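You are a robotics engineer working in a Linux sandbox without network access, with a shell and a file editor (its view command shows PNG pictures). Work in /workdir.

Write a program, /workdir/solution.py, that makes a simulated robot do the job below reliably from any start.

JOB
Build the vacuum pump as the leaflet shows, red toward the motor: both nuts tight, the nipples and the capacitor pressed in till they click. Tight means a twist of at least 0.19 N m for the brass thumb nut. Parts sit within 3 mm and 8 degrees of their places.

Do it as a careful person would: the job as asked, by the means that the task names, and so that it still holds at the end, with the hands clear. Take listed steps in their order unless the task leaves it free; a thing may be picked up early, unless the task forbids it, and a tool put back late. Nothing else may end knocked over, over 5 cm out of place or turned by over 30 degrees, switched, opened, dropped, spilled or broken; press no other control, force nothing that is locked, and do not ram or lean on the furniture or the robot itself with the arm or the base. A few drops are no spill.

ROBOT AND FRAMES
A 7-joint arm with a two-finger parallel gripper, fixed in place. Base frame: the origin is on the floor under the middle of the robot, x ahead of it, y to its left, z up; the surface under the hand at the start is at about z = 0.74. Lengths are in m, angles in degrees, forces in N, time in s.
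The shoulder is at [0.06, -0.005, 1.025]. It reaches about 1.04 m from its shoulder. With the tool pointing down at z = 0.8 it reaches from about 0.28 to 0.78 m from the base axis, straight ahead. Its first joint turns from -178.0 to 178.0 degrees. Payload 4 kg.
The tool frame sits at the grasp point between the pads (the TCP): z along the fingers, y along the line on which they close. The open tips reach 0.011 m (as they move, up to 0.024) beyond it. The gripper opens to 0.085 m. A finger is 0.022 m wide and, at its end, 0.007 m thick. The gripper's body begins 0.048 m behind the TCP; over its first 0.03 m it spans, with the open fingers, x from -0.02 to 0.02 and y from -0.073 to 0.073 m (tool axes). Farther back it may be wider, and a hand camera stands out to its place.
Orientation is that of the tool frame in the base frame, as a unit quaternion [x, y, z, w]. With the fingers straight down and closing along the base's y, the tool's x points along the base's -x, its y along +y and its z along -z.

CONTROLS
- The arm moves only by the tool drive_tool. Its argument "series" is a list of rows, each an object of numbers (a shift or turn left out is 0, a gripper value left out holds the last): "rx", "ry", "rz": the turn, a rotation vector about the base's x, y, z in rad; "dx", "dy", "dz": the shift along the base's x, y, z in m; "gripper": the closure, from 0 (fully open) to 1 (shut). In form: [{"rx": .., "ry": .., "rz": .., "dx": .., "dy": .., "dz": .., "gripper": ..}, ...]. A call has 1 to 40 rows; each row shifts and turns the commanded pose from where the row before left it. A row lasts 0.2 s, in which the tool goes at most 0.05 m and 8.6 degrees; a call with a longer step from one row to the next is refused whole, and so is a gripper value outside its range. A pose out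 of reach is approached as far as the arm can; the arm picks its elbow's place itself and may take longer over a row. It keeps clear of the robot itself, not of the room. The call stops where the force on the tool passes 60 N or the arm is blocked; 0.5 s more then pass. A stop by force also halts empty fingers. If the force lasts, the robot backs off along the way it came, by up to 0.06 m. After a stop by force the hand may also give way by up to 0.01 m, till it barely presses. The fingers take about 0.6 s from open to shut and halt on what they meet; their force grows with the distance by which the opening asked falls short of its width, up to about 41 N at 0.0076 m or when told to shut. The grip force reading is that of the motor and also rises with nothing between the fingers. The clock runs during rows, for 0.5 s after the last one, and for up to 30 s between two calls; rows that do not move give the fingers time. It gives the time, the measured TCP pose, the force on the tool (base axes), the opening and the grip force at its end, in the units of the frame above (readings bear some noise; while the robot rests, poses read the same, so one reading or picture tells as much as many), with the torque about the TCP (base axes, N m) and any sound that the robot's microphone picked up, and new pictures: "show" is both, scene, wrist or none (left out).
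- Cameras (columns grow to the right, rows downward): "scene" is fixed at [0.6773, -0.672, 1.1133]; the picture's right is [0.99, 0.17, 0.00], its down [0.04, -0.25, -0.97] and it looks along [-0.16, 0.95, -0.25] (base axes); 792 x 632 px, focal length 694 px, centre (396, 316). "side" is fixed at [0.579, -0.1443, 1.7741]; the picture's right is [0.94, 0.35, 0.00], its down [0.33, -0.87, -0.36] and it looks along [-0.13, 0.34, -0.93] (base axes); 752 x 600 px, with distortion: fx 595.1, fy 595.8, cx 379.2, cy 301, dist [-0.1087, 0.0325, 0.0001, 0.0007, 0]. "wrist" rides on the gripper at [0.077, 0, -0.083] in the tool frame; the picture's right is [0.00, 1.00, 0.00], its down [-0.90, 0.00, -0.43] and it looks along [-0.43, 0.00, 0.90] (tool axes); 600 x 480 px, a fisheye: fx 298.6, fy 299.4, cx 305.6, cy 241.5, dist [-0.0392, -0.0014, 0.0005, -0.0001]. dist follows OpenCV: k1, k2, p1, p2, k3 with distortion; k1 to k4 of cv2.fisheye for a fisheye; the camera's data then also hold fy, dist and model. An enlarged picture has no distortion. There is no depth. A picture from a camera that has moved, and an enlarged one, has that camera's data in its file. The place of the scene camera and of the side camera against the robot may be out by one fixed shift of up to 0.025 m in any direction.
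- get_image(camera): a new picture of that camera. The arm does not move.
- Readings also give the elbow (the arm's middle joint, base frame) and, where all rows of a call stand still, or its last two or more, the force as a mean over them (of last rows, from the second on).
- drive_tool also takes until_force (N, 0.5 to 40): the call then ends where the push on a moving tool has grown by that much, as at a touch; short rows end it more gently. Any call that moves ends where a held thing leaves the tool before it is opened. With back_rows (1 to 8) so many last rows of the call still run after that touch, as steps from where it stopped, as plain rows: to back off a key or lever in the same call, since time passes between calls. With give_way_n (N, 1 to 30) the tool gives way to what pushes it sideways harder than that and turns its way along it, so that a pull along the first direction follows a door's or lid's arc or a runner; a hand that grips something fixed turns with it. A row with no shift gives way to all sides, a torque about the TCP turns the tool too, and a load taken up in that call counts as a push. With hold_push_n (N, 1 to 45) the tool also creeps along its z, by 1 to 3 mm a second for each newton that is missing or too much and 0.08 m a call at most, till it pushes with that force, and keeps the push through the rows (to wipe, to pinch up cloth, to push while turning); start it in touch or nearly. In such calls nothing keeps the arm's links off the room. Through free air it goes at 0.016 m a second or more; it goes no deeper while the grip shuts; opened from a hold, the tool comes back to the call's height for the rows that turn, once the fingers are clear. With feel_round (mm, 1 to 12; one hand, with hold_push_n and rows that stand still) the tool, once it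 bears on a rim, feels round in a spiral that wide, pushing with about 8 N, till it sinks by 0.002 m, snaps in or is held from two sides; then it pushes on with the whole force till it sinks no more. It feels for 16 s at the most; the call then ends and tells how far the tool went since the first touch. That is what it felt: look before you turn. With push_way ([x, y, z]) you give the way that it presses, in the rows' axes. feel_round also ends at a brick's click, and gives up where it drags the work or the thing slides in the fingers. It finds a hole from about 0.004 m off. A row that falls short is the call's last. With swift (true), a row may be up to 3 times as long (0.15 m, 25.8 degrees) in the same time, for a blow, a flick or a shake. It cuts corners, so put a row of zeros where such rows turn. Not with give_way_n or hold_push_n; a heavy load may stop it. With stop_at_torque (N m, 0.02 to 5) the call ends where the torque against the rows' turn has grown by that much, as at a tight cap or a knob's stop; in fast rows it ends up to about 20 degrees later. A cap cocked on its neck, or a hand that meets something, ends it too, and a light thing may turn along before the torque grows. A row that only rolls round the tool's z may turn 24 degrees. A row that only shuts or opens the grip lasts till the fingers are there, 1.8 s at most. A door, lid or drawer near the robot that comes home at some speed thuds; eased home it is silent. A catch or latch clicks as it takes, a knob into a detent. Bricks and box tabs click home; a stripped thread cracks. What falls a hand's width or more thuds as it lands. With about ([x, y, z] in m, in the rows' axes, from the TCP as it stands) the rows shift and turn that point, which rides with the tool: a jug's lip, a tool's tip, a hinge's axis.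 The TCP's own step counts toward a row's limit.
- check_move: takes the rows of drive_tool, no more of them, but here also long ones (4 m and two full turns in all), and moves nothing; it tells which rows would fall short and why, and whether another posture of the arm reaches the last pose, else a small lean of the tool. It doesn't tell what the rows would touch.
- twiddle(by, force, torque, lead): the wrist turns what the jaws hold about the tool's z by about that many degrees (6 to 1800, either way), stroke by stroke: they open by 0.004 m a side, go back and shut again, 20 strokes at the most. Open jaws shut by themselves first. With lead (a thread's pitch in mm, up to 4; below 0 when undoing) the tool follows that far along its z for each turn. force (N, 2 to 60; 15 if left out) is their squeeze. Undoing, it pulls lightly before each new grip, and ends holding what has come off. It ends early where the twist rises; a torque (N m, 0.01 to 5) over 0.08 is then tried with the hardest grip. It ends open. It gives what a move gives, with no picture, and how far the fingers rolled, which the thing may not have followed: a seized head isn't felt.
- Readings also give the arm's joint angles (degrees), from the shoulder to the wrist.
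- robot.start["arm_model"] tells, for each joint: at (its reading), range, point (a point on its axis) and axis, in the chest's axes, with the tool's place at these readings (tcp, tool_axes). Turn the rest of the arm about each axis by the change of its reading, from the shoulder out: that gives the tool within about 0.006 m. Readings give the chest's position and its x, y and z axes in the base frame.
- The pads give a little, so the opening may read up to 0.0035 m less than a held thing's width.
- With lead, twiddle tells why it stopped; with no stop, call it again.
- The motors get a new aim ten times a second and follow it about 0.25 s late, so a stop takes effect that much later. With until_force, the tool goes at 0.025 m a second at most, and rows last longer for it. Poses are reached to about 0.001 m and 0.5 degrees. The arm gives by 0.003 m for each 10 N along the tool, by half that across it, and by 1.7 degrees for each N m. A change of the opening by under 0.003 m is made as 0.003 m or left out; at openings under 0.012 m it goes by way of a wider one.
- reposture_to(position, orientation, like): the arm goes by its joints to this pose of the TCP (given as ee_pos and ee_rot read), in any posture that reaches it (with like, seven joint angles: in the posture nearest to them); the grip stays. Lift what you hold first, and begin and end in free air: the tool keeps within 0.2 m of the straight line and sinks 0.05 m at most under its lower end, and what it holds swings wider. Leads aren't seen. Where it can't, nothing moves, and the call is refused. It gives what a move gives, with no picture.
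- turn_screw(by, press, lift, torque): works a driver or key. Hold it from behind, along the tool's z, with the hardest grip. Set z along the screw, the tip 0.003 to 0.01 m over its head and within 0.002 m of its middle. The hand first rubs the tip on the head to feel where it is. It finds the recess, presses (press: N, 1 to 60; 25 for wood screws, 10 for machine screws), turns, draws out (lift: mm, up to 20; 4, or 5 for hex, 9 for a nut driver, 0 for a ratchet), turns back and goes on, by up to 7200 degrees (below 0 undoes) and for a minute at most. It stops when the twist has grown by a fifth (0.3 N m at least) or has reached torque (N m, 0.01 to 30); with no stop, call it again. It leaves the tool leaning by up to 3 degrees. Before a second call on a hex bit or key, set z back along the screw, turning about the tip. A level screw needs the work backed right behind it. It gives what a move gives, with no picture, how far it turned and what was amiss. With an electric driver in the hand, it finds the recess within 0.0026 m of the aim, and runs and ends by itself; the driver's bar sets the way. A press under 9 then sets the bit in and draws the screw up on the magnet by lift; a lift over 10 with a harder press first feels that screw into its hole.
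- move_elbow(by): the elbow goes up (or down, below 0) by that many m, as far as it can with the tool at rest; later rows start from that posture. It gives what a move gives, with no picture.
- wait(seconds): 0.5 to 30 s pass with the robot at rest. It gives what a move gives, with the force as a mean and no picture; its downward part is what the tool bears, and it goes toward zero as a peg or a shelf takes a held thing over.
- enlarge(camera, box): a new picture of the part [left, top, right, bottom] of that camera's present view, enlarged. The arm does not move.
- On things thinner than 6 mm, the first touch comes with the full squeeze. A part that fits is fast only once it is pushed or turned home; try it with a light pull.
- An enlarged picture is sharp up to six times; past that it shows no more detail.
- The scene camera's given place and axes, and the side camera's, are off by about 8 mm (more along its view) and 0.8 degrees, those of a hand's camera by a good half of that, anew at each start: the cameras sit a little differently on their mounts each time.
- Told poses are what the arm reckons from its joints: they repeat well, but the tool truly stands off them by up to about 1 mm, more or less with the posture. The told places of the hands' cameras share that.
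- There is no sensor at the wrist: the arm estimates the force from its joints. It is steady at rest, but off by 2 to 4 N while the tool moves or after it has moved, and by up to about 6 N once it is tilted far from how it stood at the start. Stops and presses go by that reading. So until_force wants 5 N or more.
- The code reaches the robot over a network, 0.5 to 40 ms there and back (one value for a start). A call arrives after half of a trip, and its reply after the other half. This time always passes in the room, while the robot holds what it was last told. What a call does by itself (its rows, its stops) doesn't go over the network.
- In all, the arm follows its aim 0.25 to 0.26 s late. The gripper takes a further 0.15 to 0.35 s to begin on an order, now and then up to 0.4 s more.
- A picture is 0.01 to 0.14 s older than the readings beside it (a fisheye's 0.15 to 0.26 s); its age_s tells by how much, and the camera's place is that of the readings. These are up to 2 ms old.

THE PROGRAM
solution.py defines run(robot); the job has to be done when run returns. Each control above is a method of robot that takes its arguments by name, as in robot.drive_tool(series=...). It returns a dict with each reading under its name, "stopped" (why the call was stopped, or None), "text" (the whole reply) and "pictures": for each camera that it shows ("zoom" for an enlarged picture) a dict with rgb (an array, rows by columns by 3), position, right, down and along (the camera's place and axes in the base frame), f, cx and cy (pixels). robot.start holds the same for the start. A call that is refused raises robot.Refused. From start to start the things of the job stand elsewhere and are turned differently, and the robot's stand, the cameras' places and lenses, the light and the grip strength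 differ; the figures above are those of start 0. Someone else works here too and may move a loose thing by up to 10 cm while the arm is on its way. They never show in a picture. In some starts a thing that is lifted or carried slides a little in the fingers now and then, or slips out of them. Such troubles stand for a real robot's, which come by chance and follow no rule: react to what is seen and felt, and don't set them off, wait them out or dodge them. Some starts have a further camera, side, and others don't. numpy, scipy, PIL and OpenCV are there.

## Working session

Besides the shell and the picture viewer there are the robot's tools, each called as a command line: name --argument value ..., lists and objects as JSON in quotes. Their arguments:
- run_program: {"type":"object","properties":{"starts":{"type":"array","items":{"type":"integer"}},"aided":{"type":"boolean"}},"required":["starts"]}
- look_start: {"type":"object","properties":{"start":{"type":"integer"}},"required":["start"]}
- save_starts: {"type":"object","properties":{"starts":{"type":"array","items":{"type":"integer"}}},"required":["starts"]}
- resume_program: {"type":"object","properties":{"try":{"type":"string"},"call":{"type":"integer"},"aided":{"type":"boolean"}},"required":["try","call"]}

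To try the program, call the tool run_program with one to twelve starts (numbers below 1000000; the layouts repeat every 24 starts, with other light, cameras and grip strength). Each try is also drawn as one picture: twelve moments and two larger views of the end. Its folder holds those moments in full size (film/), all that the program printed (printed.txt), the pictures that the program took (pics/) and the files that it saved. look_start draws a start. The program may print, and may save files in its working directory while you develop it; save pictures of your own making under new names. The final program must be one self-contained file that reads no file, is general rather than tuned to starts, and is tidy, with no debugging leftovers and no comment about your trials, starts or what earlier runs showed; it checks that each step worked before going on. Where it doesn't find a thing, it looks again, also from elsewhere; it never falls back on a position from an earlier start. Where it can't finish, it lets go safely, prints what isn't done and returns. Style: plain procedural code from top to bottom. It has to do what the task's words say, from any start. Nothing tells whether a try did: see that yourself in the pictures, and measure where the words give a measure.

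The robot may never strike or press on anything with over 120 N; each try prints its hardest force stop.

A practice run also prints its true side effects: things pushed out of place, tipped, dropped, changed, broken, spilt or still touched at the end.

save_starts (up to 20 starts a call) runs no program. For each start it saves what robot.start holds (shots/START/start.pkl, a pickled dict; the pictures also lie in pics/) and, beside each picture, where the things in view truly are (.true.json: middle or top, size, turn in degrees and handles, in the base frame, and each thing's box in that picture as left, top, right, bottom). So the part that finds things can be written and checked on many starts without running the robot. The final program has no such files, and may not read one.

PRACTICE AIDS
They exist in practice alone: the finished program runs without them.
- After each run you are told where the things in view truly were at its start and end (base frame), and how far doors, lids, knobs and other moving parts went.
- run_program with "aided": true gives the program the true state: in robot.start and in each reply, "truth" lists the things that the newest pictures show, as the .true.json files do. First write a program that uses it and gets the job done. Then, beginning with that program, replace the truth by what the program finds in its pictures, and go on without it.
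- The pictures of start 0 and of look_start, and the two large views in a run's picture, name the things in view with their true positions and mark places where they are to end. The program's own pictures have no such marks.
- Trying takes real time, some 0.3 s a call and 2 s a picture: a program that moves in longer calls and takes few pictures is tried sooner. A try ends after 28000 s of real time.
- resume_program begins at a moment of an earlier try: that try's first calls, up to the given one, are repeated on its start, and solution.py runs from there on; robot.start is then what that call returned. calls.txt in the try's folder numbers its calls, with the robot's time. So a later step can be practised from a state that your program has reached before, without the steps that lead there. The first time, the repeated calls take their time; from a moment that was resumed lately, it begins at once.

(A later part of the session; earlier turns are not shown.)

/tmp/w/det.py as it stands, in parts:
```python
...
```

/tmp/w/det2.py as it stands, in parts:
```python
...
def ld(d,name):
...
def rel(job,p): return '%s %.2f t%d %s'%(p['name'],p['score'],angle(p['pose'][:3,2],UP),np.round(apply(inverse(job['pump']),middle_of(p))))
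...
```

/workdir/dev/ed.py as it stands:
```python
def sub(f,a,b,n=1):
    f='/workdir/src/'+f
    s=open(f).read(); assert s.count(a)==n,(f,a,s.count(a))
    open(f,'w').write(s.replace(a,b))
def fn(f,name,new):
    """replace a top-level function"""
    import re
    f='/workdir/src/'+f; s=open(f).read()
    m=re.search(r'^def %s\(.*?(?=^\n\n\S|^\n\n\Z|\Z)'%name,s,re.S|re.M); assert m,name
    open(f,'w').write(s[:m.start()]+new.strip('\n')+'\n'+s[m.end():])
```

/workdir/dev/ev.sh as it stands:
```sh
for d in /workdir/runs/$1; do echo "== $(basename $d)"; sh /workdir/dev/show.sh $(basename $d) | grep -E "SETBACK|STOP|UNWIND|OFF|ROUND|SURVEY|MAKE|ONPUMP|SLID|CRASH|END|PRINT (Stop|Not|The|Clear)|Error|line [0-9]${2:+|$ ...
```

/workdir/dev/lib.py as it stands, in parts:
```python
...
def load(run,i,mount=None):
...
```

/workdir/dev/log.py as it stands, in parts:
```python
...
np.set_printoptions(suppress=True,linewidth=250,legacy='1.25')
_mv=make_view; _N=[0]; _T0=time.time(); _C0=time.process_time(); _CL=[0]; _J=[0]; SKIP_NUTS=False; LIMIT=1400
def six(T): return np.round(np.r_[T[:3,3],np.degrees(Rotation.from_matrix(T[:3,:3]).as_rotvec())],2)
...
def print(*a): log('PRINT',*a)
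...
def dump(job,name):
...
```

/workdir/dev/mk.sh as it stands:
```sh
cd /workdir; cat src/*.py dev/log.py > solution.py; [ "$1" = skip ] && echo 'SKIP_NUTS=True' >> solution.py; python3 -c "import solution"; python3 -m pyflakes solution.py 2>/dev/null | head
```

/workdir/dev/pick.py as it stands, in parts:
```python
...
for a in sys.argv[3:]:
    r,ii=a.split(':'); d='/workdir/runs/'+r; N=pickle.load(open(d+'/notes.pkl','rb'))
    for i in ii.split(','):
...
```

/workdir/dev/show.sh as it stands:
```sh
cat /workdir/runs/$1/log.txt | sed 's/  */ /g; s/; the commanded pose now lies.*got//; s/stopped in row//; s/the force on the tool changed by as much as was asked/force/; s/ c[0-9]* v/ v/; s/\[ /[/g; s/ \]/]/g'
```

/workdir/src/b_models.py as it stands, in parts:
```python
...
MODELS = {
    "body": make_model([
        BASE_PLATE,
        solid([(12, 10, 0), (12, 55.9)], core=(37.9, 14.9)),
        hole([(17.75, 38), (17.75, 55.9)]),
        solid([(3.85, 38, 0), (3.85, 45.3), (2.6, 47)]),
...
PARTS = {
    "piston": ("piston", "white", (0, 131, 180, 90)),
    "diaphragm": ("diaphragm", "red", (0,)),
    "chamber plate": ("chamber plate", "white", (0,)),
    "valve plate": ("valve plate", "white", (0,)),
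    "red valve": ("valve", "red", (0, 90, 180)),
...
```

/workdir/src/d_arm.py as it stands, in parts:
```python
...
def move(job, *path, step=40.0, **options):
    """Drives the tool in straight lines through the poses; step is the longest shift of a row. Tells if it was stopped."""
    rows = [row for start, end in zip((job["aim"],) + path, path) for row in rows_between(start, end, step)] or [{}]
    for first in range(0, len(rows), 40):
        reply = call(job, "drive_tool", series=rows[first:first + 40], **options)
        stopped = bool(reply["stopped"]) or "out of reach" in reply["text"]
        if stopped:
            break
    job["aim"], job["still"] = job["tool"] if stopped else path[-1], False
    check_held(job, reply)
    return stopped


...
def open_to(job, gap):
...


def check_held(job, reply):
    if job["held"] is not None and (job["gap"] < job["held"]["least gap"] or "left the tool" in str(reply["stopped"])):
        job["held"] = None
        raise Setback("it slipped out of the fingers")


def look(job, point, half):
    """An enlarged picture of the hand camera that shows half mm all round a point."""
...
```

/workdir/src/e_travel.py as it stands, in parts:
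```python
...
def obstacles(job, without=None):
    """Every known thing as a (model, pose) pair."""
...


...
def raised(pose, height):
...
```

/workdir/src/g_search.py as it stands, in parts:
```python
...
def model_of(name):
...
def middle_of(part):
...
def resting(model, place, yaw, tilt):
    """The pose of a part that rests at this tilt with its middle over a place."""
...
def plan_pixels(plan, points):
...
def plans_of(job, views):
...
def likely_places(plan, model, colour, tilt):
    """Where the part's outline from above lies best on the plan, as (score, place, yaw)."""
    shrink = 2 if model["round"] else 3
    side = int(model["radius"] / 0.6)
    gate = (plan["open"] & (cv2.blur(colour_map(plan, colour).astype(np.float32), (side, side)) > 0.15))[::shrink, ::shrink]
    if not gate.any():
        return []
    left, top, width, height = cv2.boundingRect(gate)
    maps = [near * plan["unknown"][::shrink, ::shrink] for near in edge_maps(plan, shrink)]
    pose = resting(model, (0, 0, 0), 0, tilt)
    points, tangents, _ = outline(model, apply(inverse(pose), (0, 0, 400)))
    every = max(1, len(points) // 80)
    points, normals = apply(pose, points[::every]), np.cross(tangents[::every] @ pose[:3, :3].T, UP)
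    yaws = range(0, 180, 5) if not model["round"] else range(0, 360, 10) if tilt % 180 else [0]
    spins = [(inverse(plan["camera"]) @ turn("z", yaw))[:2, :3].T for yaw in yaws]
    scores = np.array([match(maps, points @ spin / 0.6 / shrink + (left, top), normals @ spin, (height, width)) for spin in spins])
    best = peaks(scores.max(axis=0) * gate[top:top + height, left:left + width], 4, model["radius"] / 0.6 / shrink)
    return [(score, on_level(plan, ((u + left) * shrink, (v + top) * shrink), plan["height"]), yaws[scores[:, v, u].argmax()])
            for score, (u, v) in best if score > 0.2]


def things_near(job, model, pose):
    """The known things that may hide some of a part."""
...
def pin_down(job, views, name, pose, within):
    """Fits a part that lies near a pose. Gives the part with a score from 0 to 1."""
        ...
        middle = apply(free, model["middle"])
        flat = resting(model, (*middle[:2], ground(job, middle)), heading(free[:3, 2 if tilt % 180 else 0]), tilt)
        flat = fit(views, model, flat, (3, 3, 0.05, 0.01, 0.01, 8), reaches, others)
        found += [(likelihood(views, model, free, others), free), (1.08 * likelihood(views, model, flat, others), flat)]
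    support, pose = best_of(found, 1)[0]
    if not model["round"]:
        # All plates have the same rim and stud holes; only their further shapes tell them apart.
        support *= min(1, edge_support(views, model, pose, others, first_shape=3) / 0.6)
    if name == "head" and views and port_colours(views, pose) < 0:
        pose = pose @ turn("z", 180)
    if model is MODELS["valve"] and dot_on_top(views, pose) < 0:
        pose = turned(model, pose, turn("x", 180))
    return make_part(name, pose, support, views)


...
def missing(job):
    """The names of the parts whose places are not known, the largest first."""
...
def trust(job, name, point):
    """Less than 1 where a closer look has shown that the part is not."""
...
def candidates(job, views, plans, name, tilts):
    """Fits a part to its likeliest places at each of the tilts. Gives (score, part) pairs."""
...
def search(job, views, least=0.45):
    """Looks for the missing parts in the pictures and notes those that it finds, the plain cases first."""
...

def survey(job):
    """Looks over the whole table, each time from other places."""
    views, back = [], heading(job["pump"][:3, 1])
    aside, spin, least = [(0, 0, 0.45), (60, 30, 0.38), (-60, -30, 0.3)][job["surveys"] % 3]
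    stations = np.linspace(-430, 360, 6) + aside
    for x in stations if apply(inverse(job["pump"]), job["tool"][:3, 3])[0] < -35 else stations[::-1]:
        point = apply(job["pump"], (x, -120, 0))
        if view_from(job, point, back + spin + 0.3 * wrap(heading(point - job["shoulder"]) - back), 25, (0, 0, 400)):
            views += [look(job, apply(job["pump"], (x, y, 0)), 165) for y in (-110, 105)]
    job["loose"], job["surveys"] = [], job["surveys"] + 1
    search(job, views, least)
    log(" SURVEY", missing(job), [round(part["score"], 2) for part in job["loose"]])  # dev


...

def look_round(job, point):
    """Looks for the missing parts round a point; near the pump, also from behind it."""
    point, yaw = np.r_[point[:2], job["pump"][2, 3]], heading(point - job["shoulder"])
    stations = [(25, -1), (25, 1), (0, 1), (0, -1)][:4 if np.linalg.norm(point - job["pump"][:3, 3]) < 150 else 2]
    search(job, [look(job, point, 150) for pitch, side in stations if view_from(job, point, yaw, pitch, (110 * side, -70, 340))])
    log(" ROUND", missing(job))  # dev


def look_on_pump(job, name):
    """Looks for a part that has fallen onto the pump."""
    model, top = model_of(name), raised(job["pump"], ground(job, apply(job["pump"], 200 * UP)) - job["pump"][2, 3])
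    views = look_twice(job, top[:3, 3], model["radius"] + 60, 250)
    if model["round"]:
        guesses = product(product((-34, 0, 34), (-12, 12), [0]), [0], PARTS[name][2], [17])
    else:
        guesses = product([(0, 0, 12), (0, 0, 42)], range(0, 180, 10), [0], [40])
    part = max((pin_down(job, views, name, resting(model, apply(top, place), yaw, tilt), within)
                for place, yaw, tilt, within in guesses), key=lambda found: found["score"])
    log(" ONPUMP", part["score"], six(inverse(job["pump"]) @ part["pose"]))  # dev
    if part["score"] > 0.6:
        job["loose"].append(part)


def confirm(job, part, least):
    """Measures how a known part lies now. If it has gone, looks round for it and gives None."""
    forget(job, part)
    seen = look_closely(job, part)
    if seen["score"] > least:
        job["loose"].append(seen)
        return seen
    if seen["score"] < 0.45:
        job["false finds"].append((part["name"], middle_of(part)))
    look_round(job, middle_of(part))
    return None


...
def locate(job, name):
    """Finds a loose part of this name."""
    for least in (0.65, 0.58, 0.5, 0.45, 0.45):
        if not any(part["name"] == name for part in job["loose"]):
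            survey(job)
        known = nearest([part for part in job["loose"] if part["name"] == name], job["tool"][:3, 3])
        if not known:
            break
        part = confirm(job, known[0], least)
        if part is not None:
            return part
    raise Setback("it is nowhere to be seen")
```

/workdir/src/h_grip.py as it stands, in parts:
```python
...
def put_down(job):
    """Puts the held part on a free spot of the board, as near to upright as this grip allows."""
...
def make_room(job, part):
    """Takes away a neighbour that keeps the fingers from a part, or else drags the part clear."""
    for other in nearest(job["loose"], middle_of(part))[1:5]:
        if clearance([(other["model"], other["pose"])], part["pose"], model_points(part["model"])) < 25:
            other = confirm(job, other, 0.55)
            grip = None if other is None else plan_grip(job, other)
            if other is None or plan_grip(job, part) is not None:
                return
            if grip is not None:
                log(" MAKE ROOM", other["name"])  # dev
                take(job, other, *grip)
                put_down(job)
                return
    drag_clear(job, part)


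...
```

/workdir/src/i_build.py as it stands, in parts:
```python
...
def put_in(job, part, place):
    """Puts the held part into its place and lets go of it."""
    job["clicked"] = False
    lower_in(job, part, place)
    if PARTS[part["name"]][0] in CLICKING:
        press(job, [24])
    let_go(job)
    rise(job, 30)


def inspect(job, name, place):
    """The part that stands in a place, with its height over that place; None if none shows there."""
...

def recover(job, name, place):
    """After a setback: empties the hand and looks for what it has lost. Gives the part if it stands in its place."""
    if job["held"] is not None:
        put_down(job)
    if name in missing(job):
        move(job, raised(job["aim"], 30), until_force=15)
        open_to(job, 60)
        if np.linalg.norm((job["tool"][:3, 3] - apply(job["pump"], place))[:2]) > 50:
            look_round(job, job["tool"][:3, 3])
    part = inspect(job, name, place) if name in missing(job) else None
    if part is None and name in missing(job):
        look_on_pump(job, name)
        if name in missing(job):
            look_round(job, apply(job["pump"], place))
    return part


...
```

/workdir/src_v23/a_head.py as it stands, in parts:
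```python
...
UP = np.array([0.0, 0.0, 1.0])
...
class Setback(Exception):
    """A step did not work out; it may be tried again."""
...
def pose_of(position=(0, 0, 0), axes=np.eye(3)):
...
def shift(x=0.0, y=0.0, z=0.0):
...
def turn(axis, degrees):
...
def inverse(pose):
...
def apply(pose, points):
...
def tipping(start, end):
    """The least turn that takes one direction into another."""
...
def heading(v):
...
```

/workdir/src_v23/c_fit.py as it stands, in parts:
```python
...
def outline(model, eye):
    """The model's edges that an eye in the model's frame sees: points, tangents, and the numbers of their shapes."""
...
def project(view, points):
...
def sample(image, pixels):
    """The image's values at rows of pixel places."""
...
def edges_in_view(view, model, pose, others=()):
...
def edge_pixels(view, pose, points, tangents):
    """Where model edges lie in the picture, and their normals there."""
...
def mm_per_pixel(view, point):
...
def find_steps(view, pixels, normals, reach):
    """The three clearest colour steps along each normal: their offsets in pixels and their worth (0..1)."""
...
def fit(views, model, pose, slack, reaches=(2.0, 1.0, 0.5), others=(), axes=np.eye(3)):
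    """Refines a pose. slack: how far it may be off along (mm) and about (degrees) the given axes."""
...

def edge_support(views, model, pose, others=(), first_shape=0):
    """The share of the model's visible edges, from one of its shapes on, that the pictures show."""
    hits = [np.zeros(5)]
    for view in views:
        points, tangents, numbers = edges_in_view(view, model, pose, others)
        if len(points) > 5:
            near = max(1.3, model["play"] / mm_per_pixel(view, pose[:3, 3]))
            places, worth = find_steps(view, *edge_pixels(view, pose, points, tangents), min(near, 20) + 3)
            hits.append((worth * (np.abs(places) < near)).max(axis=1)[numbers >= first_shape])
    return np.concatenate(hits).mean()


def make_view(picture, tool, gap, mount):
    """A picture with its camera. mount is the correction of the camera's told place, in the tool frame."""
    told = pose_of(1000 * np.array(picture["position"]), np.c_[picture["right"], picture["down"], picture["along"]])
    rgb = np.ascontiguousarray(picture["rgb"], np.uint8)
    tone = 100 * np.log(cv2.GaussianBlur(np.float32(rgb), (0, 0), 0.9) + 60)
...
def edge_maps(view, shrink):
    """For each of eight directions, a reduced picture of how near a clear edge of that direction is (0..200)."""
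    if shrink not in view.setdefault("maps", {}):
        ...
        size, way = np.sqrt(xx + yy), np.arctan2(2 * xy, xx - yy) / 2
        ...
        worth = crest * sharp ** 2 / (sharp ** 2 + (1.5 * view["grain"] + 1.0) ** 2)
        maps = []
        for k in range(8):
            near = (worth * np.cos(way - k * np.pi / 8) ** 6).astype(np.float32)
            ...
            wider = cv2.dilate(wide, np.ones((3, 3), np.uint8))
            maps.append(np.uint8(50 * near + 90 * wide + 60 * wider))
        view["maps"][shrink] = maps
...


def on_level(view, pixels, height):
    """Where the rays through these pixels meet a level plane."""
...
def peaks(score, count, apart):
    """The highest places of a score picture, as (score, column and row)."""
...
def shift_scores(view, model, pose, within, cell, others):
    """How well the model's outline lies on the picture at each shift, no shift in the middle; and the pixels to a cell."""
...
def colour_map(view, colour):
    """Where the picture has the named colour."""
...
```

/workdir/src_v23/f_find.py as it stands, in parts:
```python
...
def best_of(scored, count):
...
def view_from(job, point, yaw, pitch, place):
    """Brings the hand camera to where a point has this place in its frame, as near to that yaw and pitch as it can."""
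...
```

```bash
cd /workdir && cat > /tmp/w/e4.py <<'EOF'
exec(open('/workdir/dev/ed.py').read())
sub('c_fit.py','''        maps = []
        for k in range(8):''','''        maps, keep = [], cv2.resize(view["unknown"], size.shape[::-1]) if "unknown" in view else 1
        for k in range(8):''')
sub('c_fit.py','np.uint8(50 * near + 90 * wide + 60 * wider))','np.uint8(50 * near + 90 * wide + 60 * wider) * keep)')
sub('g_search.py','''    maps = [near * plan["unknown"][::shrink, ::shrink] for near in edge_maps(plan, shrink)]
    pose = resting(model, (0, 0, 0), 0, tilt)
''','''    maps, pose = edge_maps(plan, shrink), resting(model, (0, 0, 0), 0, tilt)
''')
fn('g_search.py','look_on_pump','''def look_on_pump(job, name):
    pass
''')
sub('g_search.py','''def look_on_pump(job, name):
    pass


''','')
sub('g_search.py','def survey(job):','''def all_turns(model):
    """Turns of a part, 18 degrees apart: any way up if it is round, else up to a steep lean."""
    yaws, steepest = ([0], 180) if model["round"] else (range(0, 180, 9), 54)
    return [turn("z", way) @ turn("y", tilt) @ turn("z", yaw) for tilt in range(0, steepest + 1, 18)
            for way in np.linspace(0, 360, int(19 * np.sin(np.radians(tilt))) + 1, endpoint=False) for yaw in yaws]


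def unexplained(job, view, colour):
    """The view with only such edges as border on the colour and belong to no known thing."""
    unknown = cv2.dilate(colour_map(view, colour).astype(np.uint8), np.ones((9, 9), np.uint8))
    for model, pose in obstacles(job):
        points, tangents, _ = edges_in_view(view, model, pose)
        dashes = points[:, None] + tangents[:, None] * model["step"] * np.array([[-0.6], [0.6]])
        cv2.polylines(unknown, list(plan_pixels(view, apply(pose, dashes))), False, 0, 5)
    return dict(view, unknown=unknown, maps={})


def best_place(views, model, pose):
    """Shifts a pose far and wide, and a little up and down, to where most of the pictures show its outline."""
    middle, maps, points = apply(pose, model["middle"]), [], []
    for view in views:
        scores, shrink = shift_scores(view, model, pose, 135, max(0.8, model["radius"] / 30), ())
        corner = project(view, middle) - len(scores) // 2 * shrink
        maps.append((view, cv2.dilate(scores, np.ones((3, 3))), corner, shrink))
        points += [on_level(view, corner + place * shrink, middle[2] + np.arange(-18, 19, 2)[:, None])
                   for _, place in peaks(scores, 3, 8)]
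    points, eye = np.vstack(points), np.mean([view["camera"][:3, 3] for view in views], axis=0)
    scores = [sample(scores, (project(view, points[None]) - corner) / shrink)[0] for view, scores, corner, shrink in maps]
    total = np.sort(scores, axis=0)[-3:].mean(axis=0)
    best = points[total.argmax()]
    return total.max(), pose_of(best) @ tipping(middle - eye, best - eye) @ pose_of(-middle) @ pose


def odd_candidates(job, views, name, middles):
    """Fits a part that may lean on something or lie on the pump, about level with one of the middles."""
    model, tried, found = model_of(name), [], []
    sifted = [unexplained(job, view, PARTS[name][1]) for view in views]
    guesses = [best_place(sifted, model, pose_of(middle) @ spin @ shift(*-model["middle"]))
               for middle, spin in product(middles, all_turns(model))]
    for score, pose in best_of(guesses, 400):
        middle = apply(pose, model["middle"])
        if len(tried) < 16 and sum(np.linalg.norm(middle - other) < 12 for other in tried) < 4:
            tried.append(middle)
            pose = fit(views, model, pose, (4, 4, 6, 12, 12, 12), np.array([5, 4, 3, 2]) / (2 if model["round"] else 1))
            part = pin_down(job, views, name, pose, 4)
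            found.append((part["score"] * trust(job, name, middle_of(part)), part))
            if DEBUG: print(round(score, 2), rel(job, part))  # dev
    return found


def survey(job):''')
fn('g_search.py','look_round','''def look_round(job, point, lost=None):
    """Looks for the missing parts round a point, near the pump also from behind it; for a lost one, in any pose."""
    point, yaw = np.r_[point[:2], job["pump"][2, 3]], heading(point - job["shoulder"])
    count = 4 if np.linalg.norm(point - job["pump"][:3, 3]) < 150 else 2
    views = [look(job, point, 150) for pitch, side in [(25, -1), (25, 1), (0, 1), (0, -1)][:count]
             if view_from(job, point, yaw, pitch, (110 * side, -70, 340))]
    search(job, views, 0.62 if lost else 0.45)
    if lost in missing(job) and views:
        found = odd_candidates(job, views, lost, point + np.outer((12, 42, 72, 102)[:count], UP))
        score, part = best_of(found + candidates(job, views, plans_of(job, views), lost, PARTS[lost][2]), 1)[0]
        log(" ONPUMP", score, six(inverse(job["pump"]) @ part["pose"]))  # dev
        job["loose"] += [part] if score > 0.45 else []
    log(" ROUND", missing(job))  # dev
''')
sub('g_search.py','''    if name == "head" and views''','''    if any(np.linalg.norm(middle_of(part) - apply(pose, model["middle"])) < 5 for part in job["loose"] + job["built"]
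           if part["model"]["round"] and model["round"]):
        support = 0.0
    if name == "head" and views''')
sub('g_search.py','''    if seen["score"] < 0.45:
        job["false finds"].append((part["name"], middle_of(part)))
    look_round(job, middle_of(part))
''','''    if seen["score"] < 0.56:
        job["false finds"].append((part["name"], middle_of(part)))
    if max(part["score"], seen["score"]) >= 0.56:
        look_round(job, middle_of(part))
''')
sub('g_search.py','(0.65, 0.58, 0.5, 0.45, 0.45)','(0.65, 0.6, 0.56, 0.56)')
sub('h_grip.py','confirm(job, other, 0.55)','confirm(job, other, 0.56)')
fn('d_arm.py','check_held','''def check_held(job, reply):
    if job["held"] is not None:
        job["last held"] = job["tool"][:3, 3]
        if job["gap"] < job["held"]["least gap"] or "left the tool" in str(reply["stopped"]):
            job["held"] = None
            raise Setback("it slipped out of the fingers")
''')
fn('i_build.py','recover','''def recover(job, name, place):
    """After a setback: empties the hand and looks for what it has lost. Gives the part if it stands in its place."""
    if job["held"] is not None:
        put_down(job)
    goal = apply(job["pump"], place)
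    if name in missing(job):
        move(job, raised(job["aim"], 30), until_force=15)
        open_to(job, 60)
        if np.linalg.norm((job["last held"] - goal)[:2]) > 40:
            look_round(job, job["last held"], name)
    part = inspect(job, name, place) if name in missing(job) else None
    if part is None and name in missing(job):
        look_round(job, goal, name)
    return part
''')
sub('i_build.py','''    job["clicked"] = False
    for attempt''','''    job["clicked"], job["last held"] = False, apply(job["pump"], place)
    for attempt''')
EOF
python3 /tmp/w/e4.py; sed -i 's/SKIP_NUTS=False;/SKIP_NUTS=False; DEBUG=False;/' dev/log.py
W=100 sh dev/ev.sh 024_start30 | grep -A3 "DROP collar"
cat > /tmp/w/t4.py <<'EOF'
__name__='x'; exec(open('/tmp/w/det2.py').read())
np.set_printoptions(legacy='1.25')
log=print; note=lambda *a:0; DEBUG=len(sys.argv)>2
C=[('024_start0','setback5_0','blue valve',range(74,78),(12,0)),('024_start4','setback2_0','chamber plate',range(44,48),(-72,-5)),
   ('024_start58','setback1_0','diaphragm',range(44,48),(-50,13)),('022_start4','setback0_0','piston',(29,30),(0,0))]
exec(open('/tmp/w/cases.py').read())
for k in map(int,sys.argv[1].split(',')):
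    r,j,name,ids,p=C[k]; d='/workdir/runs/'+r; job=ld(d,j); V=[load(d,i) for i in ids]; t=time.time()
    f=odd_candidates(job,V,name,apply(job['pump'],(*p,0))+np.outer((12,42,72,102),UP))
    b=best_of(f,3); print(r,[rel(job,p) for _,p in b],round(time.time()-t))
    pickle.dump(b[0][1]['pose'],open('/tmp/w/odd%d.pkl'%k,'wb'))
EOF
echo > /tmp/w/cases.py; python3 /tmp/w/t4.py 0,2 & python3 /tmp/w/t4.py 1,3; wait
```

```text
[449 v85] STOP DROP collar 16 27 [18. -7. 169.]
[449 v85] SETBACK collar it slipped out of the fingers
[467 v89] ROUND []
[526 v98] MAKE DRAG collar [-9.11 -33.79 0.]
024_start0 ['blue valve 0.85 t32 [12. -2. 84.]', 'blue valve 0.85 t32 [12. -2. 84.]', 'blue valve 0.85 t32 [12. -2. 84.]'] 13
024_start58 ['diaphragm 0.69 t46 [-79.  33.  49.]', 'diaphragm 0.69 t46 [-79.  33.  49.]', 'diaphragm 0.69 t46 [-79.  33.  49.]'] 47
024_start4 ['chamber plate 0.95 t36 [-99. -42.  36.]', 'chamber plate 0.95 t36 [-99. -42.  36.]', 'chamber plate 0.95 t36 [-99. -42.  36.]'] 50
022_start4 ['piston 0.82 t25 [ 0.  3. 57.]', 'piston 0.81 t25 [ 0.  3. 57.]', 'piston 0.81 t25 [ 0.  3. 57.]'] 11
```

```bash
cd /workdir && sh dev/show.sh 024_start30 | awk -F'[[ ]' '$2>=449 && $2<=640' | cut -c1-130; python3 dev/pick.py 400 4 024_start30:97,98,99r,100r
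```

```text
[449 v85] STOP DROP collar 16 27 [18. -7. 169.]
[449 v85] SETBACK collar it slipped out of the fingers
[449 v85] PRINT collar: it slipped out of the fingers
[467 v89] ROUND []
[490 v91] close collar 0.95 0
[490 v91] take collar [300. 43. 4.] tilt 0 slant 0 (17, 29)
[494 v92] hover 0.89 [-0.28 -0.2 0.03]
[497 v92] at grip [0.26 0.04 -0.5 0.17 -0.18 -0.03] [0.4 0. 1.5]
[498 v92] gap 16.8 17
[506 v93] held 0.98 [-0.44 0.25 -0.01 0. -0.08 0.03]
[506 v93] held 0.91 [0.01 0.26 -0.61 -0. -0.26 0.]
[506 v94] pump [0.86, 0.77, 0.38] [-0.09 -0.14 0.49 0.01 0.08 0.01]
[509 v94] settle [-0.77 0.16 -0.12 0.12 -0.22 0.02]
[510 v94] settle [0.36 0.3 -0.22 0.12 -0.22 0.02]
[511 v94] settle [-0.06 -0.13 -0.12 0.01 -0.17 0.02]
[513 v94] down [0.09 -0.54 0.02] [0. 1.1 2.7]
[518 v96] pump [0.87, 0.77, 0.37] [0.14 -0.15 0.28 -0.03 0.09 0.01]
[518 v96] inspect 0.91 0.91 [-0.07 -0.46 0.29 -0.02 -0.64 0.]
[518 v96] STEP 9 collar
[526 v98] close collar 0.71 85
[526 v98] MAKE DRAG collar [-9.11 -33.79 0.]
[560 v100] close collar 0.48 91
[581 v102] closer collar 0.41 88
[601 v106] ROUND ['collar']
[640 v118] SURVEY [] [0.87, 0.64, 0.89, 0.87, 0.59, 0.54]
```

View /tmp/w/a.png

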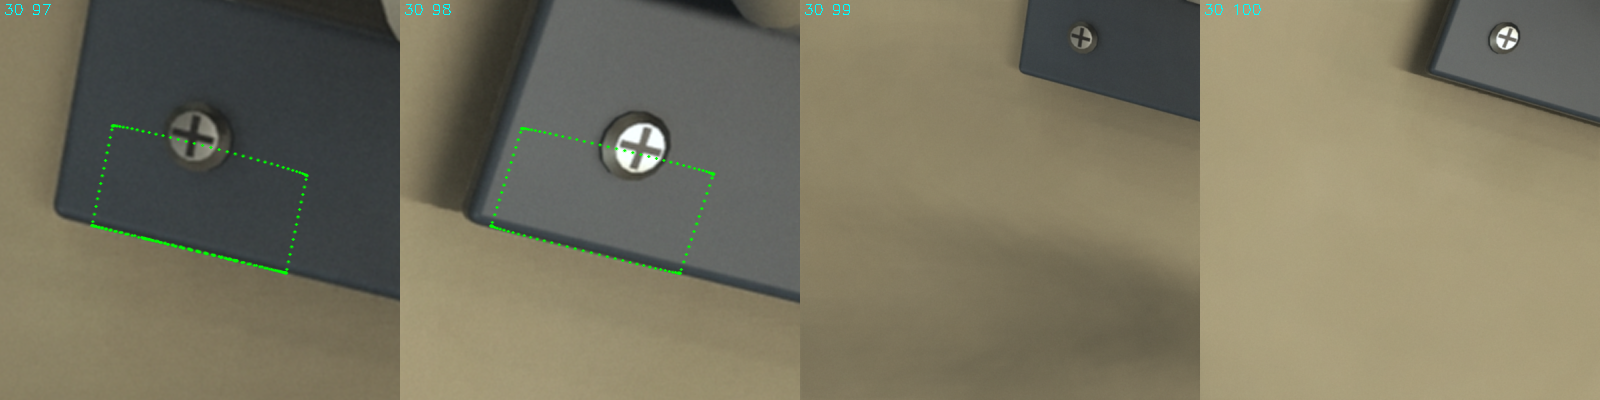

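```bash
cd /workdir && cat > /tmp/w/t5.py <<'EOF'
__name__='x'; exec(open('/tmp/w/det2.py').read())
def es2(views, model, pose, others=(), first_shape=0):
    hits = [np.zeros(5)]
    for view in views:
        points, tangents, numbers = edges_in_view(view, model, pose, others)
        if len(points) > 5:
            (pixels, normals), scale = edge_pixels(view, pose, points, tangents), mm_per_pixel(view, pose[:3, 3])
            apart = np.unique(np.round(pixels * scale / (0.7 * model["step"])) @ (1, 1e5), return_index=True)[1]
            near = max(1.3, model["play"] / scale)
            places, worth = find_steps(view, pixels[apart], normals[apart], min(near, 20) + 3)
            hits.append((worth * (np.abs(places) < near)).max(axis=1)[numbers[apart] >= first_shape])
    return np.concatenate(hits).mean()
acc={}
for r in sys.argv[1:]:
    d='/workdir/runs/'+r; job=ld(d,'job0')
    for tag,name,ids,pose,o in pickle.load(open(d+'/notes.pkl','rb')):
        if tag in('pump','host','hover'): continue
        m=model_of(name); V=[load(d,i) for i in ids]; o=[(MODELS[k],p) for k,p in o] if tag!='found' else things_near(job,m,pose)
        a,b=edge_support(V,m,pose,o),es2(V,m,pose,o)
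        if r=='024_start30' and ids[0]>96:
            if ids[0]<200: print('(%.2f %.2f)'%(a,b),end=' ')
        else: acc.setdefault((PARTS[name][0],tag),[]).append((a,b))
print()
for k,v in sorted(acc.items()): v=np.array(v); print(k[0][:8],k[1],np.round(v.mean(0),2),np.round(v.min(0),2),end=' | ')
EOF
python3 /tmp/w/t5.py 024_start30 & python3 /tmp/w/t5.py 023_start49 023_start50 023_start51 023_start53 > /tmp/w/o2; wait; echo; cat /tmp/w/o2
```

```text
(0.71 0.58) (0.41 0.41) (0.26 0.25) (0.25 0.18) (0.44 0.28) (0.23 0.25) (0.23 0.17) (0.24 0.17) (0.30 0.23) (0.54 0.36) (0.38 0.29) 
chamber  found [0.98 0.98] [0.98 0.98] | chamber  held [0.86 0.86] [0.86 0.86] | chamber  seated [0.95 0.96] [0.95 0.96] | collar found [0.87 0.88] [0.87 0.88] | collar held [0.92 0.91] [0.92 0.91] | collar seated [0.91 0.91] [0.91 0.91] | diaphrag found [0.83 0.85] [0.83 0.85] | diaphrag held [0.78 0.79] [0.78 0.79] | diaphrag seated [0.89 0.91] [0.89 0.91] | gasket found [0.95 0.97] [0.95 0.97] | gasket held [0.76 0.81] [0.76 0.81] | gasket seated [0.9 0.9] [0.9 0.9] | head found [0.89 0.89] [0.89 0.89] | head held [0.86 0.87] [0.86 0.87] | head seated [0.87 0.88] [0.87 0.88] | piston found [0.94 0.95] [0.94 0.95] | piston held [0.69 0.66] [0.69 0.66] | piston seated [0.83 0.84] [0.81 0.82] | valve found [0.87 0.89] [0.87 0.89] | valve held [0.78 0.78] [0.76 0.76] | valve seated [0.88 0.88] [0.88 0.88] | valve pl found [0.95 0.95] [0.95 0.95] | valve pl held [0.88 0.87] [0.88 0.87] | valve pl seated [0.96 0.96] [0.96 0.96] | 

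capacito found [0.82 0.86] [0.75 0.78] | capacito held [0.89 0.9 ] [0.8  0.81] | capacito seated [0.81 0.82] [0.77 0.78] | chamber  found [0.96 0.96] [0.88 0.87] | chamber  held [0.9 0.9] [0.86 0.85] | chamber  seated [0.94 0.95] [0.93 0.94] | collar found [0.88 0.89] [0.85 0.86] | collar held [0.88 0.88] [0.84 0.84] | collar seated [0.87 0.87] [0.85 0.84] | diaphrag found [0.9 0.9] [0.78 0.79] | diaphrag held [0.78 0.8 ] [0.73 0.74] | diaphrag seated [0.9  0.92] [0.87 0.9 ] | gasket found [0.96 0.97] [0.9  0.92] | gasket held [0.81 0.83] [0.78 0.77] | gasket seated [0.88 0.9 ] [0.82 0.86] | head found [0.86 0.86] [0.81 0.8 ] | head held [0.86 0.87] [0.81 0.82] | head seated [0.85 0.85] [0.8 0.8] | nipple found [0.78 0.8 ] [0.37 0.35] | nipple held [0.8  0.81] [0.67 0.67] | nipple seated [0.82 0.8 ] [0.77 0.78] | nut found [0.8  0.81] [0.11 0.09] | nut held [0.85 0.85] [0.82 0.82] | nut seated [0.89 0.89] [0.85 0.84] | piston found [0.81 0.82] [0.24 0.26] | piston held [0.69 0.67] [0.62 0.62] | piston seated [0.85 0.85] [0.75 0.75] | valve found [0.87 0.89] [0.67 0.7 ] | valve held [0.81 0.81] [0.74 0.74] | valve seated [0.93 0.93] [0.9 0.9] | valve pl found [0.95 0.95] [0.94 0.94] | valve pl held [0.82 0.82] [0.78 0.77] | valve pl seated [0.92 0.92] [0.9 0.9] | 
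```

```bash
cd /workdir && cat > /tmp/w/e5.py <<'EOF'
exec(open('/workdir/dev/ed.py').read())
fn('c_fit.py','edge_support','''def edge_support(views, model, pose, others=(), first_shape=0):
    """The share of the model's visible edges, from one of its shapes on, that the pictures show.

    Edges that fall on one another count once.
    """
    hits = [np.zeros(5)]
    for view in views:
        points, tangents, numbers = edges_in_view(view, model, pose, others)
        if len(points) > 5:
            (pixels, normals), scale = edge_pixels(view, pose, points, tangents), max(mm_per_pixel(view, pose[:3, 3]), 0.01)
            apart = np.unique(np.round(pixels * scale / (0.7 * model["step"])) @ (1, 1e5), return_index=True)[1]
            near = max(1.3, model["play"] / scale)
            places, worth = find_steps(view, pixels[apart], normals[apart], min(near, 20) + 3)
            hits.append((worth * (np.abs(places) < near)).max(axis=1)[numbers[apart] >= first_shape])
    return np.concatenate(hits).mean()
''')
sub('g_search.py','(0.65, 0.6, 0.56, 0.56)','(0.65, 0.62, 0.6, 0.56)')
EOF
python3 /tmp/w/e5.py; python3 /tmp/w/det.py 023_start48 023_start50 023_start52 | cut -c1-400 & python3 /tmp/w/det.py 024_start25 024_start57 024_start58 | cut -c1-400 > /tmp/w/o2; wait; cat /tmp/w/o2; sh dev/mk.sh skip; echo 'STRESS=0.4; LIMIT=1900' >> solution.py
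```

```text
023_start48 25 [] diaphr 0.84/0.68 chambe 0.88/0.82 valve  1.01/0.90 gasket 0.90/0.95 head 0.93/0.81 capaci 0.82 piston 0.90 red ni 0.62 nut 0.87 nut 0.93 red va 0.98 blue v 0.92 collar 0.99 collar 0.82 blue n 0.55
023_start50 29 [] diaphr 0.97/0.89 chambe 0.92/0.93 valve  0.87/0.86 gasket 0.91/0.95 head 0.90/0.76 capaci 0.82 piston 0.92 blue n 0.61 nut 0.90 nut 0.89 red va 0.90 blue v 0.85 collar 0.91 collar 0.89 red ni 0.52
023_start52 27 [] diaphr 0.98/0.90 chambe 0.96/0.74 valve  1.00/0.92 gasket 0.95/0.97 head 0.97/0.86 capaci 0.84 piston 1.02 blue n 0.65 nut 0.94 nut 0.94 red va 0.93 blue v 0.93 collar 0.95 collar 0.94 red ni 0.55
024_start25 34 [] diaphr 0.89/0.89 chambe 0.92/0.87 valve  0.82/0.93 gasket 0.84/0.86 head 0.82/0.74 capaci 0.81 WRONG capacitor 0.81 t90 [317. 110.  10.] piston 0.86 blue n 0.62 nut 0.85 nut 0.77 red va 0.87 WRONG red valve 0.87 t5 [ -8. -70.  11.] blue v 0.90 collar 0.84 collar 0.80 red ni 0.53 WRONG red nipple 0.53 t0 [ -9. -70.  17.]
024_start57 28 [] diaphr 0.82/0.82 chambe 0.87/0.73 valve  0.96/0.91 gasket 0.93/0.93 head 0.92/0.70 capaci 0.86 piston 0.99 red ni 0.62 nut 0.90 nut 0.84 red va 0.85 blue v 0.86 collar 1.02 collar 0.91 blue n 0.54
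024_start58 51 [] diaphr 0.93/0.89 chambe 0.93/0.76 valve  0.88/0.79 gasket 0.91/0.95 head 0.91/0.76 capaci 0.82 piston 1.01 nut 0.86 nut 0.81 red va 0.90 blue v 0.84 collar 0.93 collar 0.84 red ni 0.54 blue n 0.51
```

```bash
cd /workdir && python3 - <<'EOF'
exec(open('/workdir/dev/ed.py').read())
sub('g_search.py','''apply(pose, model["middle"])) < 5 for''','''apply(pose, model["middle"])) < 8 for''')
EOF
sh dev/mk.sh skip; echo 'STRESS=0.4; LIMIT=2200' >> solution.py
```

```text
(no output)
```

run_program --starts '[0,4,59,30,57,58]'

```text
start 0: the program ran to its end; ended at 1050 s after 732 calls; force stops 0; side effects: none; picture: runs/025_start0/film.png
truly, at the start (base frame, m): piston middle [0.405, 0.227, 0.759], turned -62.0 degrees; diaphragm middle [0.409, 0.583, 0.759], turned -138.0 degrees; chamber plate middle [0.289, 0.462, 0.756], turned -45.0 degrees; valve plate middle [0.216, 0.416, 0.755], turned 116.0 degrees; red valve middle [0.432, 0.192, 0.757], turned 124.0 degrees; blue valve middle [0.479, 0.215, 0.757], turned 78.0 degrees; pump gasket middle [0.455, 0.444, 0.759], turned -45.0 degrees; pump head middle [0.692, 0.111, 0.76], turned 9.0 degrees; steel collar middle [0.898, 0.065, 0.754], turned -12.0 degrees; steel collar middle [0.641, -0.004, 0.754], turned -72.0 degrees; brass thumb nut middle [0.719, 0.285, 0.757], turned -157.0 degrees; brass thumb nut middle [0.791, 0.015, 0.757], turned 111.0 degrees; red hose nipple middle [0.581, -0.003, 0.758], turned 46.0 degrees; blue hose nipple middle [0.706, 0.013, 0.758], turned -42.0 degrees; motor capacitor middle [0.743, -0.039, 0.762], turned 70.0 degrees; pump body middle [0.551, 0.278, 0.809], turned -45.0 degrees
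truly, at the end (base frame, m): piston middle [0.565, 0.243, 0.797], turned -137.0 degrees; diaphragm middle [0.565, 0.243, 0.813], turned 135.0 degrees; chamber plate middle [0.566, 0.243, 0.815], turned 135.0 degrees; valve plate middle [0.565, 0.242, 0.826], turned -45.0 degrees; red valve middle [0.557, 0.251, 0.832], turned 50.0 degrees; blue valve middle [0.574, 0.233, 0.832], turned 4.0 degrees; pump gasket middle [0.566, 0.243, 0.832], turned 135.0 degrees; pump head middle [0.566, 0.243, 0.844], turned -45.0 degrees; steel collar middle [0.593, 0.215, 0.851], turned -33.0 degrees; steel collar middle [0.537, 0.27, 0.851], turned -112.0 degrees; brass thumb nut middle [0.538, 0.27, 0.868], turned 133.0 degrees; brass thumb nut middle [0.593, 0.215, 0.868], turned 65.0 degrees; red hose nipple middle [0.557, 0.251, 0.863], turned -110.0 degrees; blue hose nipple middle [0.574, 0.234, 0.863], turned -156.0 degrees; motor capacitor middle [0.542, 0.339, 0.784], turned 84.0 degrees; pump body middle [0.551, 0.278, 0.809], turned -45.0 degrees

start 4: the program ran to its end; ended at 1398 s after 825 calls; force stops 0; side effects: none; picture: runs/025_start4/film.png
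truly, at the start (base frame, m): piston middle [0.467, 0.23, 0.759], turned 139.0 degrees; diaphragm middle [0.221, 0.546, 0.757], turned 132.0 degrees; chamber plate middle [0.296, 0.395, 0.756], turned -41.0 degrees; valve plate middle [0.167, 0.461, 0.755], turned 140.0 degrees; red valve middle [0.359, 0.252, 0.757], turned 123.0 degrees; blue valve middle [0.395, 0.353, 0.757], turned 20.0 degrees; pump gasket middle [0.42, 0.479, 0.759], turned -45.0 degrees; pump head middle [0.715, 0.183, 0.76], turned 138.0 degrees; steel collar middle [0.484, 0.102, 0.754], turned -3.0 degrees; steel collar middle [0.668, -0.008, 0.754], turned 140.0 degrees; brass thumb nut middle [0.641, 0.362, 0.757], turned -178.0 degrees; brass thumb nut middle [0.6, 0.023, 0.757], turned -175.0 degrees; red hose nipple middle [0.752, 0.081, 0.758], turned -40.0 degrees; blue hose nipple middle [0.636, -0.041, 0.758], turned 121.0 degrees; motor capacitor middle [0.627, 0.077, 0.762], turned 62.0 degrees; pump body middle [0.515, 0.313, 0.809], turned -45.0 degrees
truly, at the end (base frame, m): piston middle [0.53, 0.278, 0.797], turned 61.0 degrees; diaphragm middle [0.53, 0.278, 0.813], turned -45.0 degrees; chamber plate middle [0.53, 0.278, 0.815], turned 135.0 degrees; valve plate middle [0.53, 0.278, 0.826], turned -45.0 degrees; red valve middle [0.521, 0.287, 0.832], turned 1.0 degrees; blue valve middle [0.539, 0.269, 0.832], turned -165.0 degrees; pump gasket middle [0.501, 0.25, 0.775], turned 135.0 degrees; pump head middle [0.715, 0.183, 0.76], turned 138.0 degrees; steel collar middle [0.484, 0.102, 0.754], turned -3.0 degrees; steel collar middle [0.668, -0.008, 0.754], turned 140.0 degrees; brass thumb nut middle [0.641, 0.362, 0.757], turned -178.0 degrees; brass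 thumb nut middle [0.6, 0.023, 0.757], turned -175.0 degrees; red hose nipple middle [0.753, 0.082, 0.758], turned 49.0 degrees; blue hose nipple middle [0.637, -0.041, 0.758], turned 34.0 degrees; motor capacitor middle [0.626, 0.078, 0.763], turned 144.0 degrees

start 59: the program ran to its end; ended at 2201 s after 1388 calls; force stops 0; side effects: none; picture: runs/025_start59/film.png
truly, at the start (base frame, m): piston middle [0.327, 0.38, 0.759], turned 36.0 degrees; diaphragm middle [0.172, 0.305, 0.757], turned -53.0 degrees; chamber plate middle [0.088, 0.457, 0.756], turned -164.0 degrees; valve plate middle [0.324, 0.612, 0.755], turned 35.0 degrees; red valve middle [0.371, 0.241, 0.757], turned -127.0 degrees; blue valve middle [0.264, 0.307, 0.757], turned 52.0 degrees; pump gasket middle [0.349, 0.479, 0.759], turned -45.0 degrees; pump head middle [0.746, 0.1, 0.76], turned 29.0 degrees; steel collar middle [0.385, 0.131, 0.754], turned 95.0 degrees; steel collar middle [0.673, 0.025, 0.754], turned 126.0 degrees; brass thumb nut middle [0.337, 0.198, 0.757], turned 162.0 degrees; brass thumb nut middle [0.596, 0.146, 0.757], turned 44.0 degrees; red hose nipple middle [0.523, 0.013, 0.758], turned 132.0 degrees; blue hose nipple middle [0.494, 0.031, 0.758], turned 19.0 degrees; motor capacitor middle [0.568, 0.004, 0.762], turned 31.0 degrees; pump body middle [0.445, 0.313, 0.809], turned -45.0 degrees
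truly, at the end (base frame, m): piston middle [0.459, 0.278, 0.797], turned -63.0 degrees; diaphragm middle [0.459, 0.278, 0.813], turned 135.0 degrees; chamber plate middle [0.459, 0.277, 0.815], turned 135.0 degrees; valve plate middle [0.458, 0.278, 0.826], turned -45.0 degrees; red valve middle [0.449, 0.286, 0.832], turned 163.0 degrees; blue valve middle [0.467, 0.269, 0.832], turned -53.0 degrees; pump gasket middle [0.458, 0.401, 0.765], turned 118.0 degrees; pump head middle [0.746, 0.1, 0.76], turned 29.0 degrees; steel collar middle [0.385, 0.131, 0.754], turned 95.0 degrees; steel collar middle [0.673, 0.025, 0.754], turned 126.0 degrees; brass thumb nut middle [0.337, 0.198, 0.757], turned 162.0 degrees; brass thumb nut middle [0.596, 0.146, 0.757], turned 44.0 degrees; red hose nipple middle [0.524, 0.014, 0.758], turned 46.0 degrees; blue hose nipple middle [0.494, 0.032, 0.758], turned 106.0 degrees; motor capacitor middle [0.568, 0.005, 0.763], turned 67.0 degrees; pump body middle [0.445, 0.313, 0.809], turned -45.0 degrees

start 30: the program ran to its end; ended at 1943 s after 1204 calls; force stops 0; side effects: none; picture: runs/025_start30/film.png
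truly, at the start (base frame, m): piston middle [0.304, 0.38, 0.759], turned -75.0 degrees; diaphragm middle [0.232, 0.533, 0.757], turned 104.0 degrees; chamber plate middle [0.122, 0.672, 0.756], turned 110.0 degrees; valve plate middle [0.366, 0.284, 0.755], turned 96.0 degrees; red valve middle [0.38, 0.399, 0.757], turned -42.0 degrees; blue valve middle [0.337, 0.431, 0.757], turned 19.0 degrees; pump gasket middle [0.349, 0.621, 0.759], turned -45.0 degrees; pump head middle [0.629, 0.349, 0.76], turned -45.0 degrees; steel collar middle [0.528, 0.264, 0.754], turned -125.0 degrees; steel collar middle [0.701, 0.238, 0.754], turned -109.0 degrees; brass thumb nut middle [0.509, 0.352, 0.757], turned -72.0 degrees; brass thumb nut middle [0.567, 0.078, 0.757], turned 99.0 degrees; red hose nipple middle [0.613, 0.123, 0.758], turned 143.0 degrees; blue hose nipple middle [0.69, 0.283, 0.758], turned -131.0 degrees; motor capacitor middle [0.626, 0.276, 0.762], turned 55.0 degrees; blue plug middle [0.791, -0.042, 0.746], turned 135.0 degrees
truly, at the end (base frame, m): piston middle [0.459, 0.419, 0.797], turned 0.0 degrees; diaphragm middle [0.459, 0.42, 0.813], turned 135.0 degrees; chamber plate middle [0.459, 0.42, 0.815], turned 135.0 degrees; valve plate middle [0.459, 0.42, 0.826], turned 135.0 degrees; red valve middle [0.45, 0.429, 0.832], turned 130.0 degrees; blue valve middle [0.468, 0.411, 0.832], turned 142.0 degrees; pump gasket middle [0.459, 0.42, 0.832], turned 135.0 degrees; pump head middle [0.459, 0.42, 0.844], turned -45.0 degrees; steel collar middle [0.432, 0.448, 0.851], turned -25.0 degrees; steel collar middle [0.486, 0.392, 0.851], turned 122.0 degrees; brass thumb nut middle [0.431, 0.447, 0.868], turned -83.0 degrees; brass thumb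 nut middle [0.487, 0.392, 0.868], turned -119.0 degrees; red hose nipple middle [0.451, 0.429, 0.863], turned 32.0 degrees; blue hose nipple middle [0.468, 0.411, 0.863], turned 20.0 degrees; motor capacitor middle [0.436, 0.516, 0.784], turned 111.0 degrees; pump body middle [0.445, 0.455, 0.809], turned -45.0 degrees

start 57: the program ran to its end; ended at 749 s after 479 calls; force stops 0; side effects: none; picture: runs/025_start57/film.png
truly, at the start (base frame, m): piston middle [0.438, 0.377, 0.759], turned -45.0 degrees; diaphragm middle [0.428, 0.527, 0.766], turned 173.0 degrees; chamber plate middle [0.452, 0.19, 0.756], turned -120.0 degrees; valve plate middle [0.267, 0.395, 0.755], turned 39.0 degrees; red valve middle [0.495, 0.279, 0.757], turned -34.0 degrees; blue valve middle [0.439, 0.295, 0.757], turned 28.0 degrees; pump gasket middle [0.491, 0.479, 0.759], turned -45.0 degrees; pump head middle [0.718, -0.062, 0.76], turned -151.0 degrees; steel collar middle [0.609, 0.158, 0.754], turned -156.0 degrees; steel collar middle [0.606, 0.026, 0.754], turned -29.0 degrees; brass thumb nut middle [0.36, 0.295, 0.757], turned -10.0 degrees; brass thumb nut middle [0.703, 0.038, 0.757], turned -33.0 degrees; red hose nipple middle [0.807, 0.004, 0.758], turned 98.0 degrees; blue hose nipple middle [0.781, 0.111, 0.758], turned 85.0 degrees; motor capacitor middle [0.851, 0.076, 0.762], turned 16.0 degrees
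truly, at the end (base frame, m): piston middle [0.601, 0.278, 0.797], turned -136.0 degrees; diaphragm middle [0.601, 0.278, 0.813], turned 135.0 degrees; chamber plate middle [0.601, 0.277, 0.815], turned 135.0 degrees; valve plate middle [0.601, 0.277, 0.826], turned -45.0 degrees; red valve middle [0.592, 0.286, 0.832], turned -124.0 degrees; blue valve middle [0.61, 0.269, 0.832], turned 171.0 degrees; pump gasket middle [0.507, 0.215, 0.751], turned 150.0 degrees; pump head middle [0.718, -0.062, 0.76], turned -151.0 degrees; steel collar middle [0.609, 0.158, 0.754], turned -156.0 degrees; steel collar middle [0.606, 0.026, 0.754], turned -29.0 degrees; brass thumb nut middle [0.36, 0.295, 0.757], turned -10.0 degrees; brass thumb nut middle [0.703, 0.038, 0.757], turned -33.0 degrees; red hose nipple middle [0.807, 0.006, 0.758], turned 74.0 degrees; blue hose nipple middle [0.782, 0.112, 0.758], turned 47.0 degrees; motor capacitor middle [0.852, 0.076, 0.763], turned 12.0 degrees; pump body middle [0.586, 0.313, 0.809], turned -45.0 degrees

start 58: the program ran to its end; ended at 1113 s after 474 calls; force stops 0; side effects: none; picture: runs/025_start58/film.png
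truly, at the start (base frame, m): piston middle [0.44, 0.273, 0.759], turned -136.0 degrees; diaphragm middle [0.387, 0.413, 0.757], turned -140.0 degrees; chamber plate middle [0.294, 0.447, 0.756], turned 41.0 degrees; valve plate middle [0.422, 0.124, 0.755], turned -31.0 degrees; red valve middle [0.469, 0.247, 0.757], turned -123.0 degrees; blue valve middle [0.475, 0.163, 0.757], turned 67.0 degrees; pump gasket middle [0.491, 0.409, 0.759], turned -45.0 degrees; pump head middle [0.77, 0.136, 0.76], turned -45.0 degrees; steel collar middle [0.484, 0.077, 0.754], turned 41.0 degrees; steel collar middle [0.701, -0.056, 0.754], turned 6.0 degrees; brass thumb nut middle [0.655, 0.078, 0.757], turned 24.0 degrees; brass thumb nut middle [0.917, 0.063, 0.757], turned 61.0 degrees; red hose nipple middle [0.743, 0.08, 0.758], turned -17.0 degrees; blue hose nipple middle [0.873, 0.005, 0.758], turned 119.0 degrees; motor capacitor middle [0.757, -0.023, 0.762], turned -46.0 degrees; pump body middle [0.586, 0.243, 0.809], turned -45.0 degrees
truly, at the end (base frame, m): piston middle [0.6, 0.207, 0.797], turned 150.0 degrees; diaphragm middle [0.52, 0.338, 0.757], turned -141.0 degrees; chamber plate middle [0.294, 0.447, 0.756], turned 41.0 degrees; valve plate middle [0.422, 0.124, 0.755], turned -31.0 degrees; red valve middle [0.469, 0.247, 0.757], turned -123.0 degrees; blue valve middle [0.475, 0.163, 0.757], turned 67.0 degrees; pump gasket middle [0.491, 0.409, 0.759], turned -45.0 degrees; pump head middle [0.77, 0.136, 0.76], turned -45.0 degrees; steel collar middle [0.484, 0.077, 0.754], turned 41.0 degrees; steel collar middle [0.701, -0.056, 0.754], turned 6.0 degrees; brass thumb nut middle [0.656, 0.078, 0.757], turned 24.0 degrees; brass thumb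 nut middle [0.917, 0.063, 0.757], turned 61.0 degrees; red hose nipple middle [0.744, 0.082, 0.758], turned 71.0 degrees; blue hose nipple middle [0.874, 0.005, 0.758], turned 31.0 degrees; motor capacitor middle [0.759, -0.023, 0.763], turned 19.0 degrees
```

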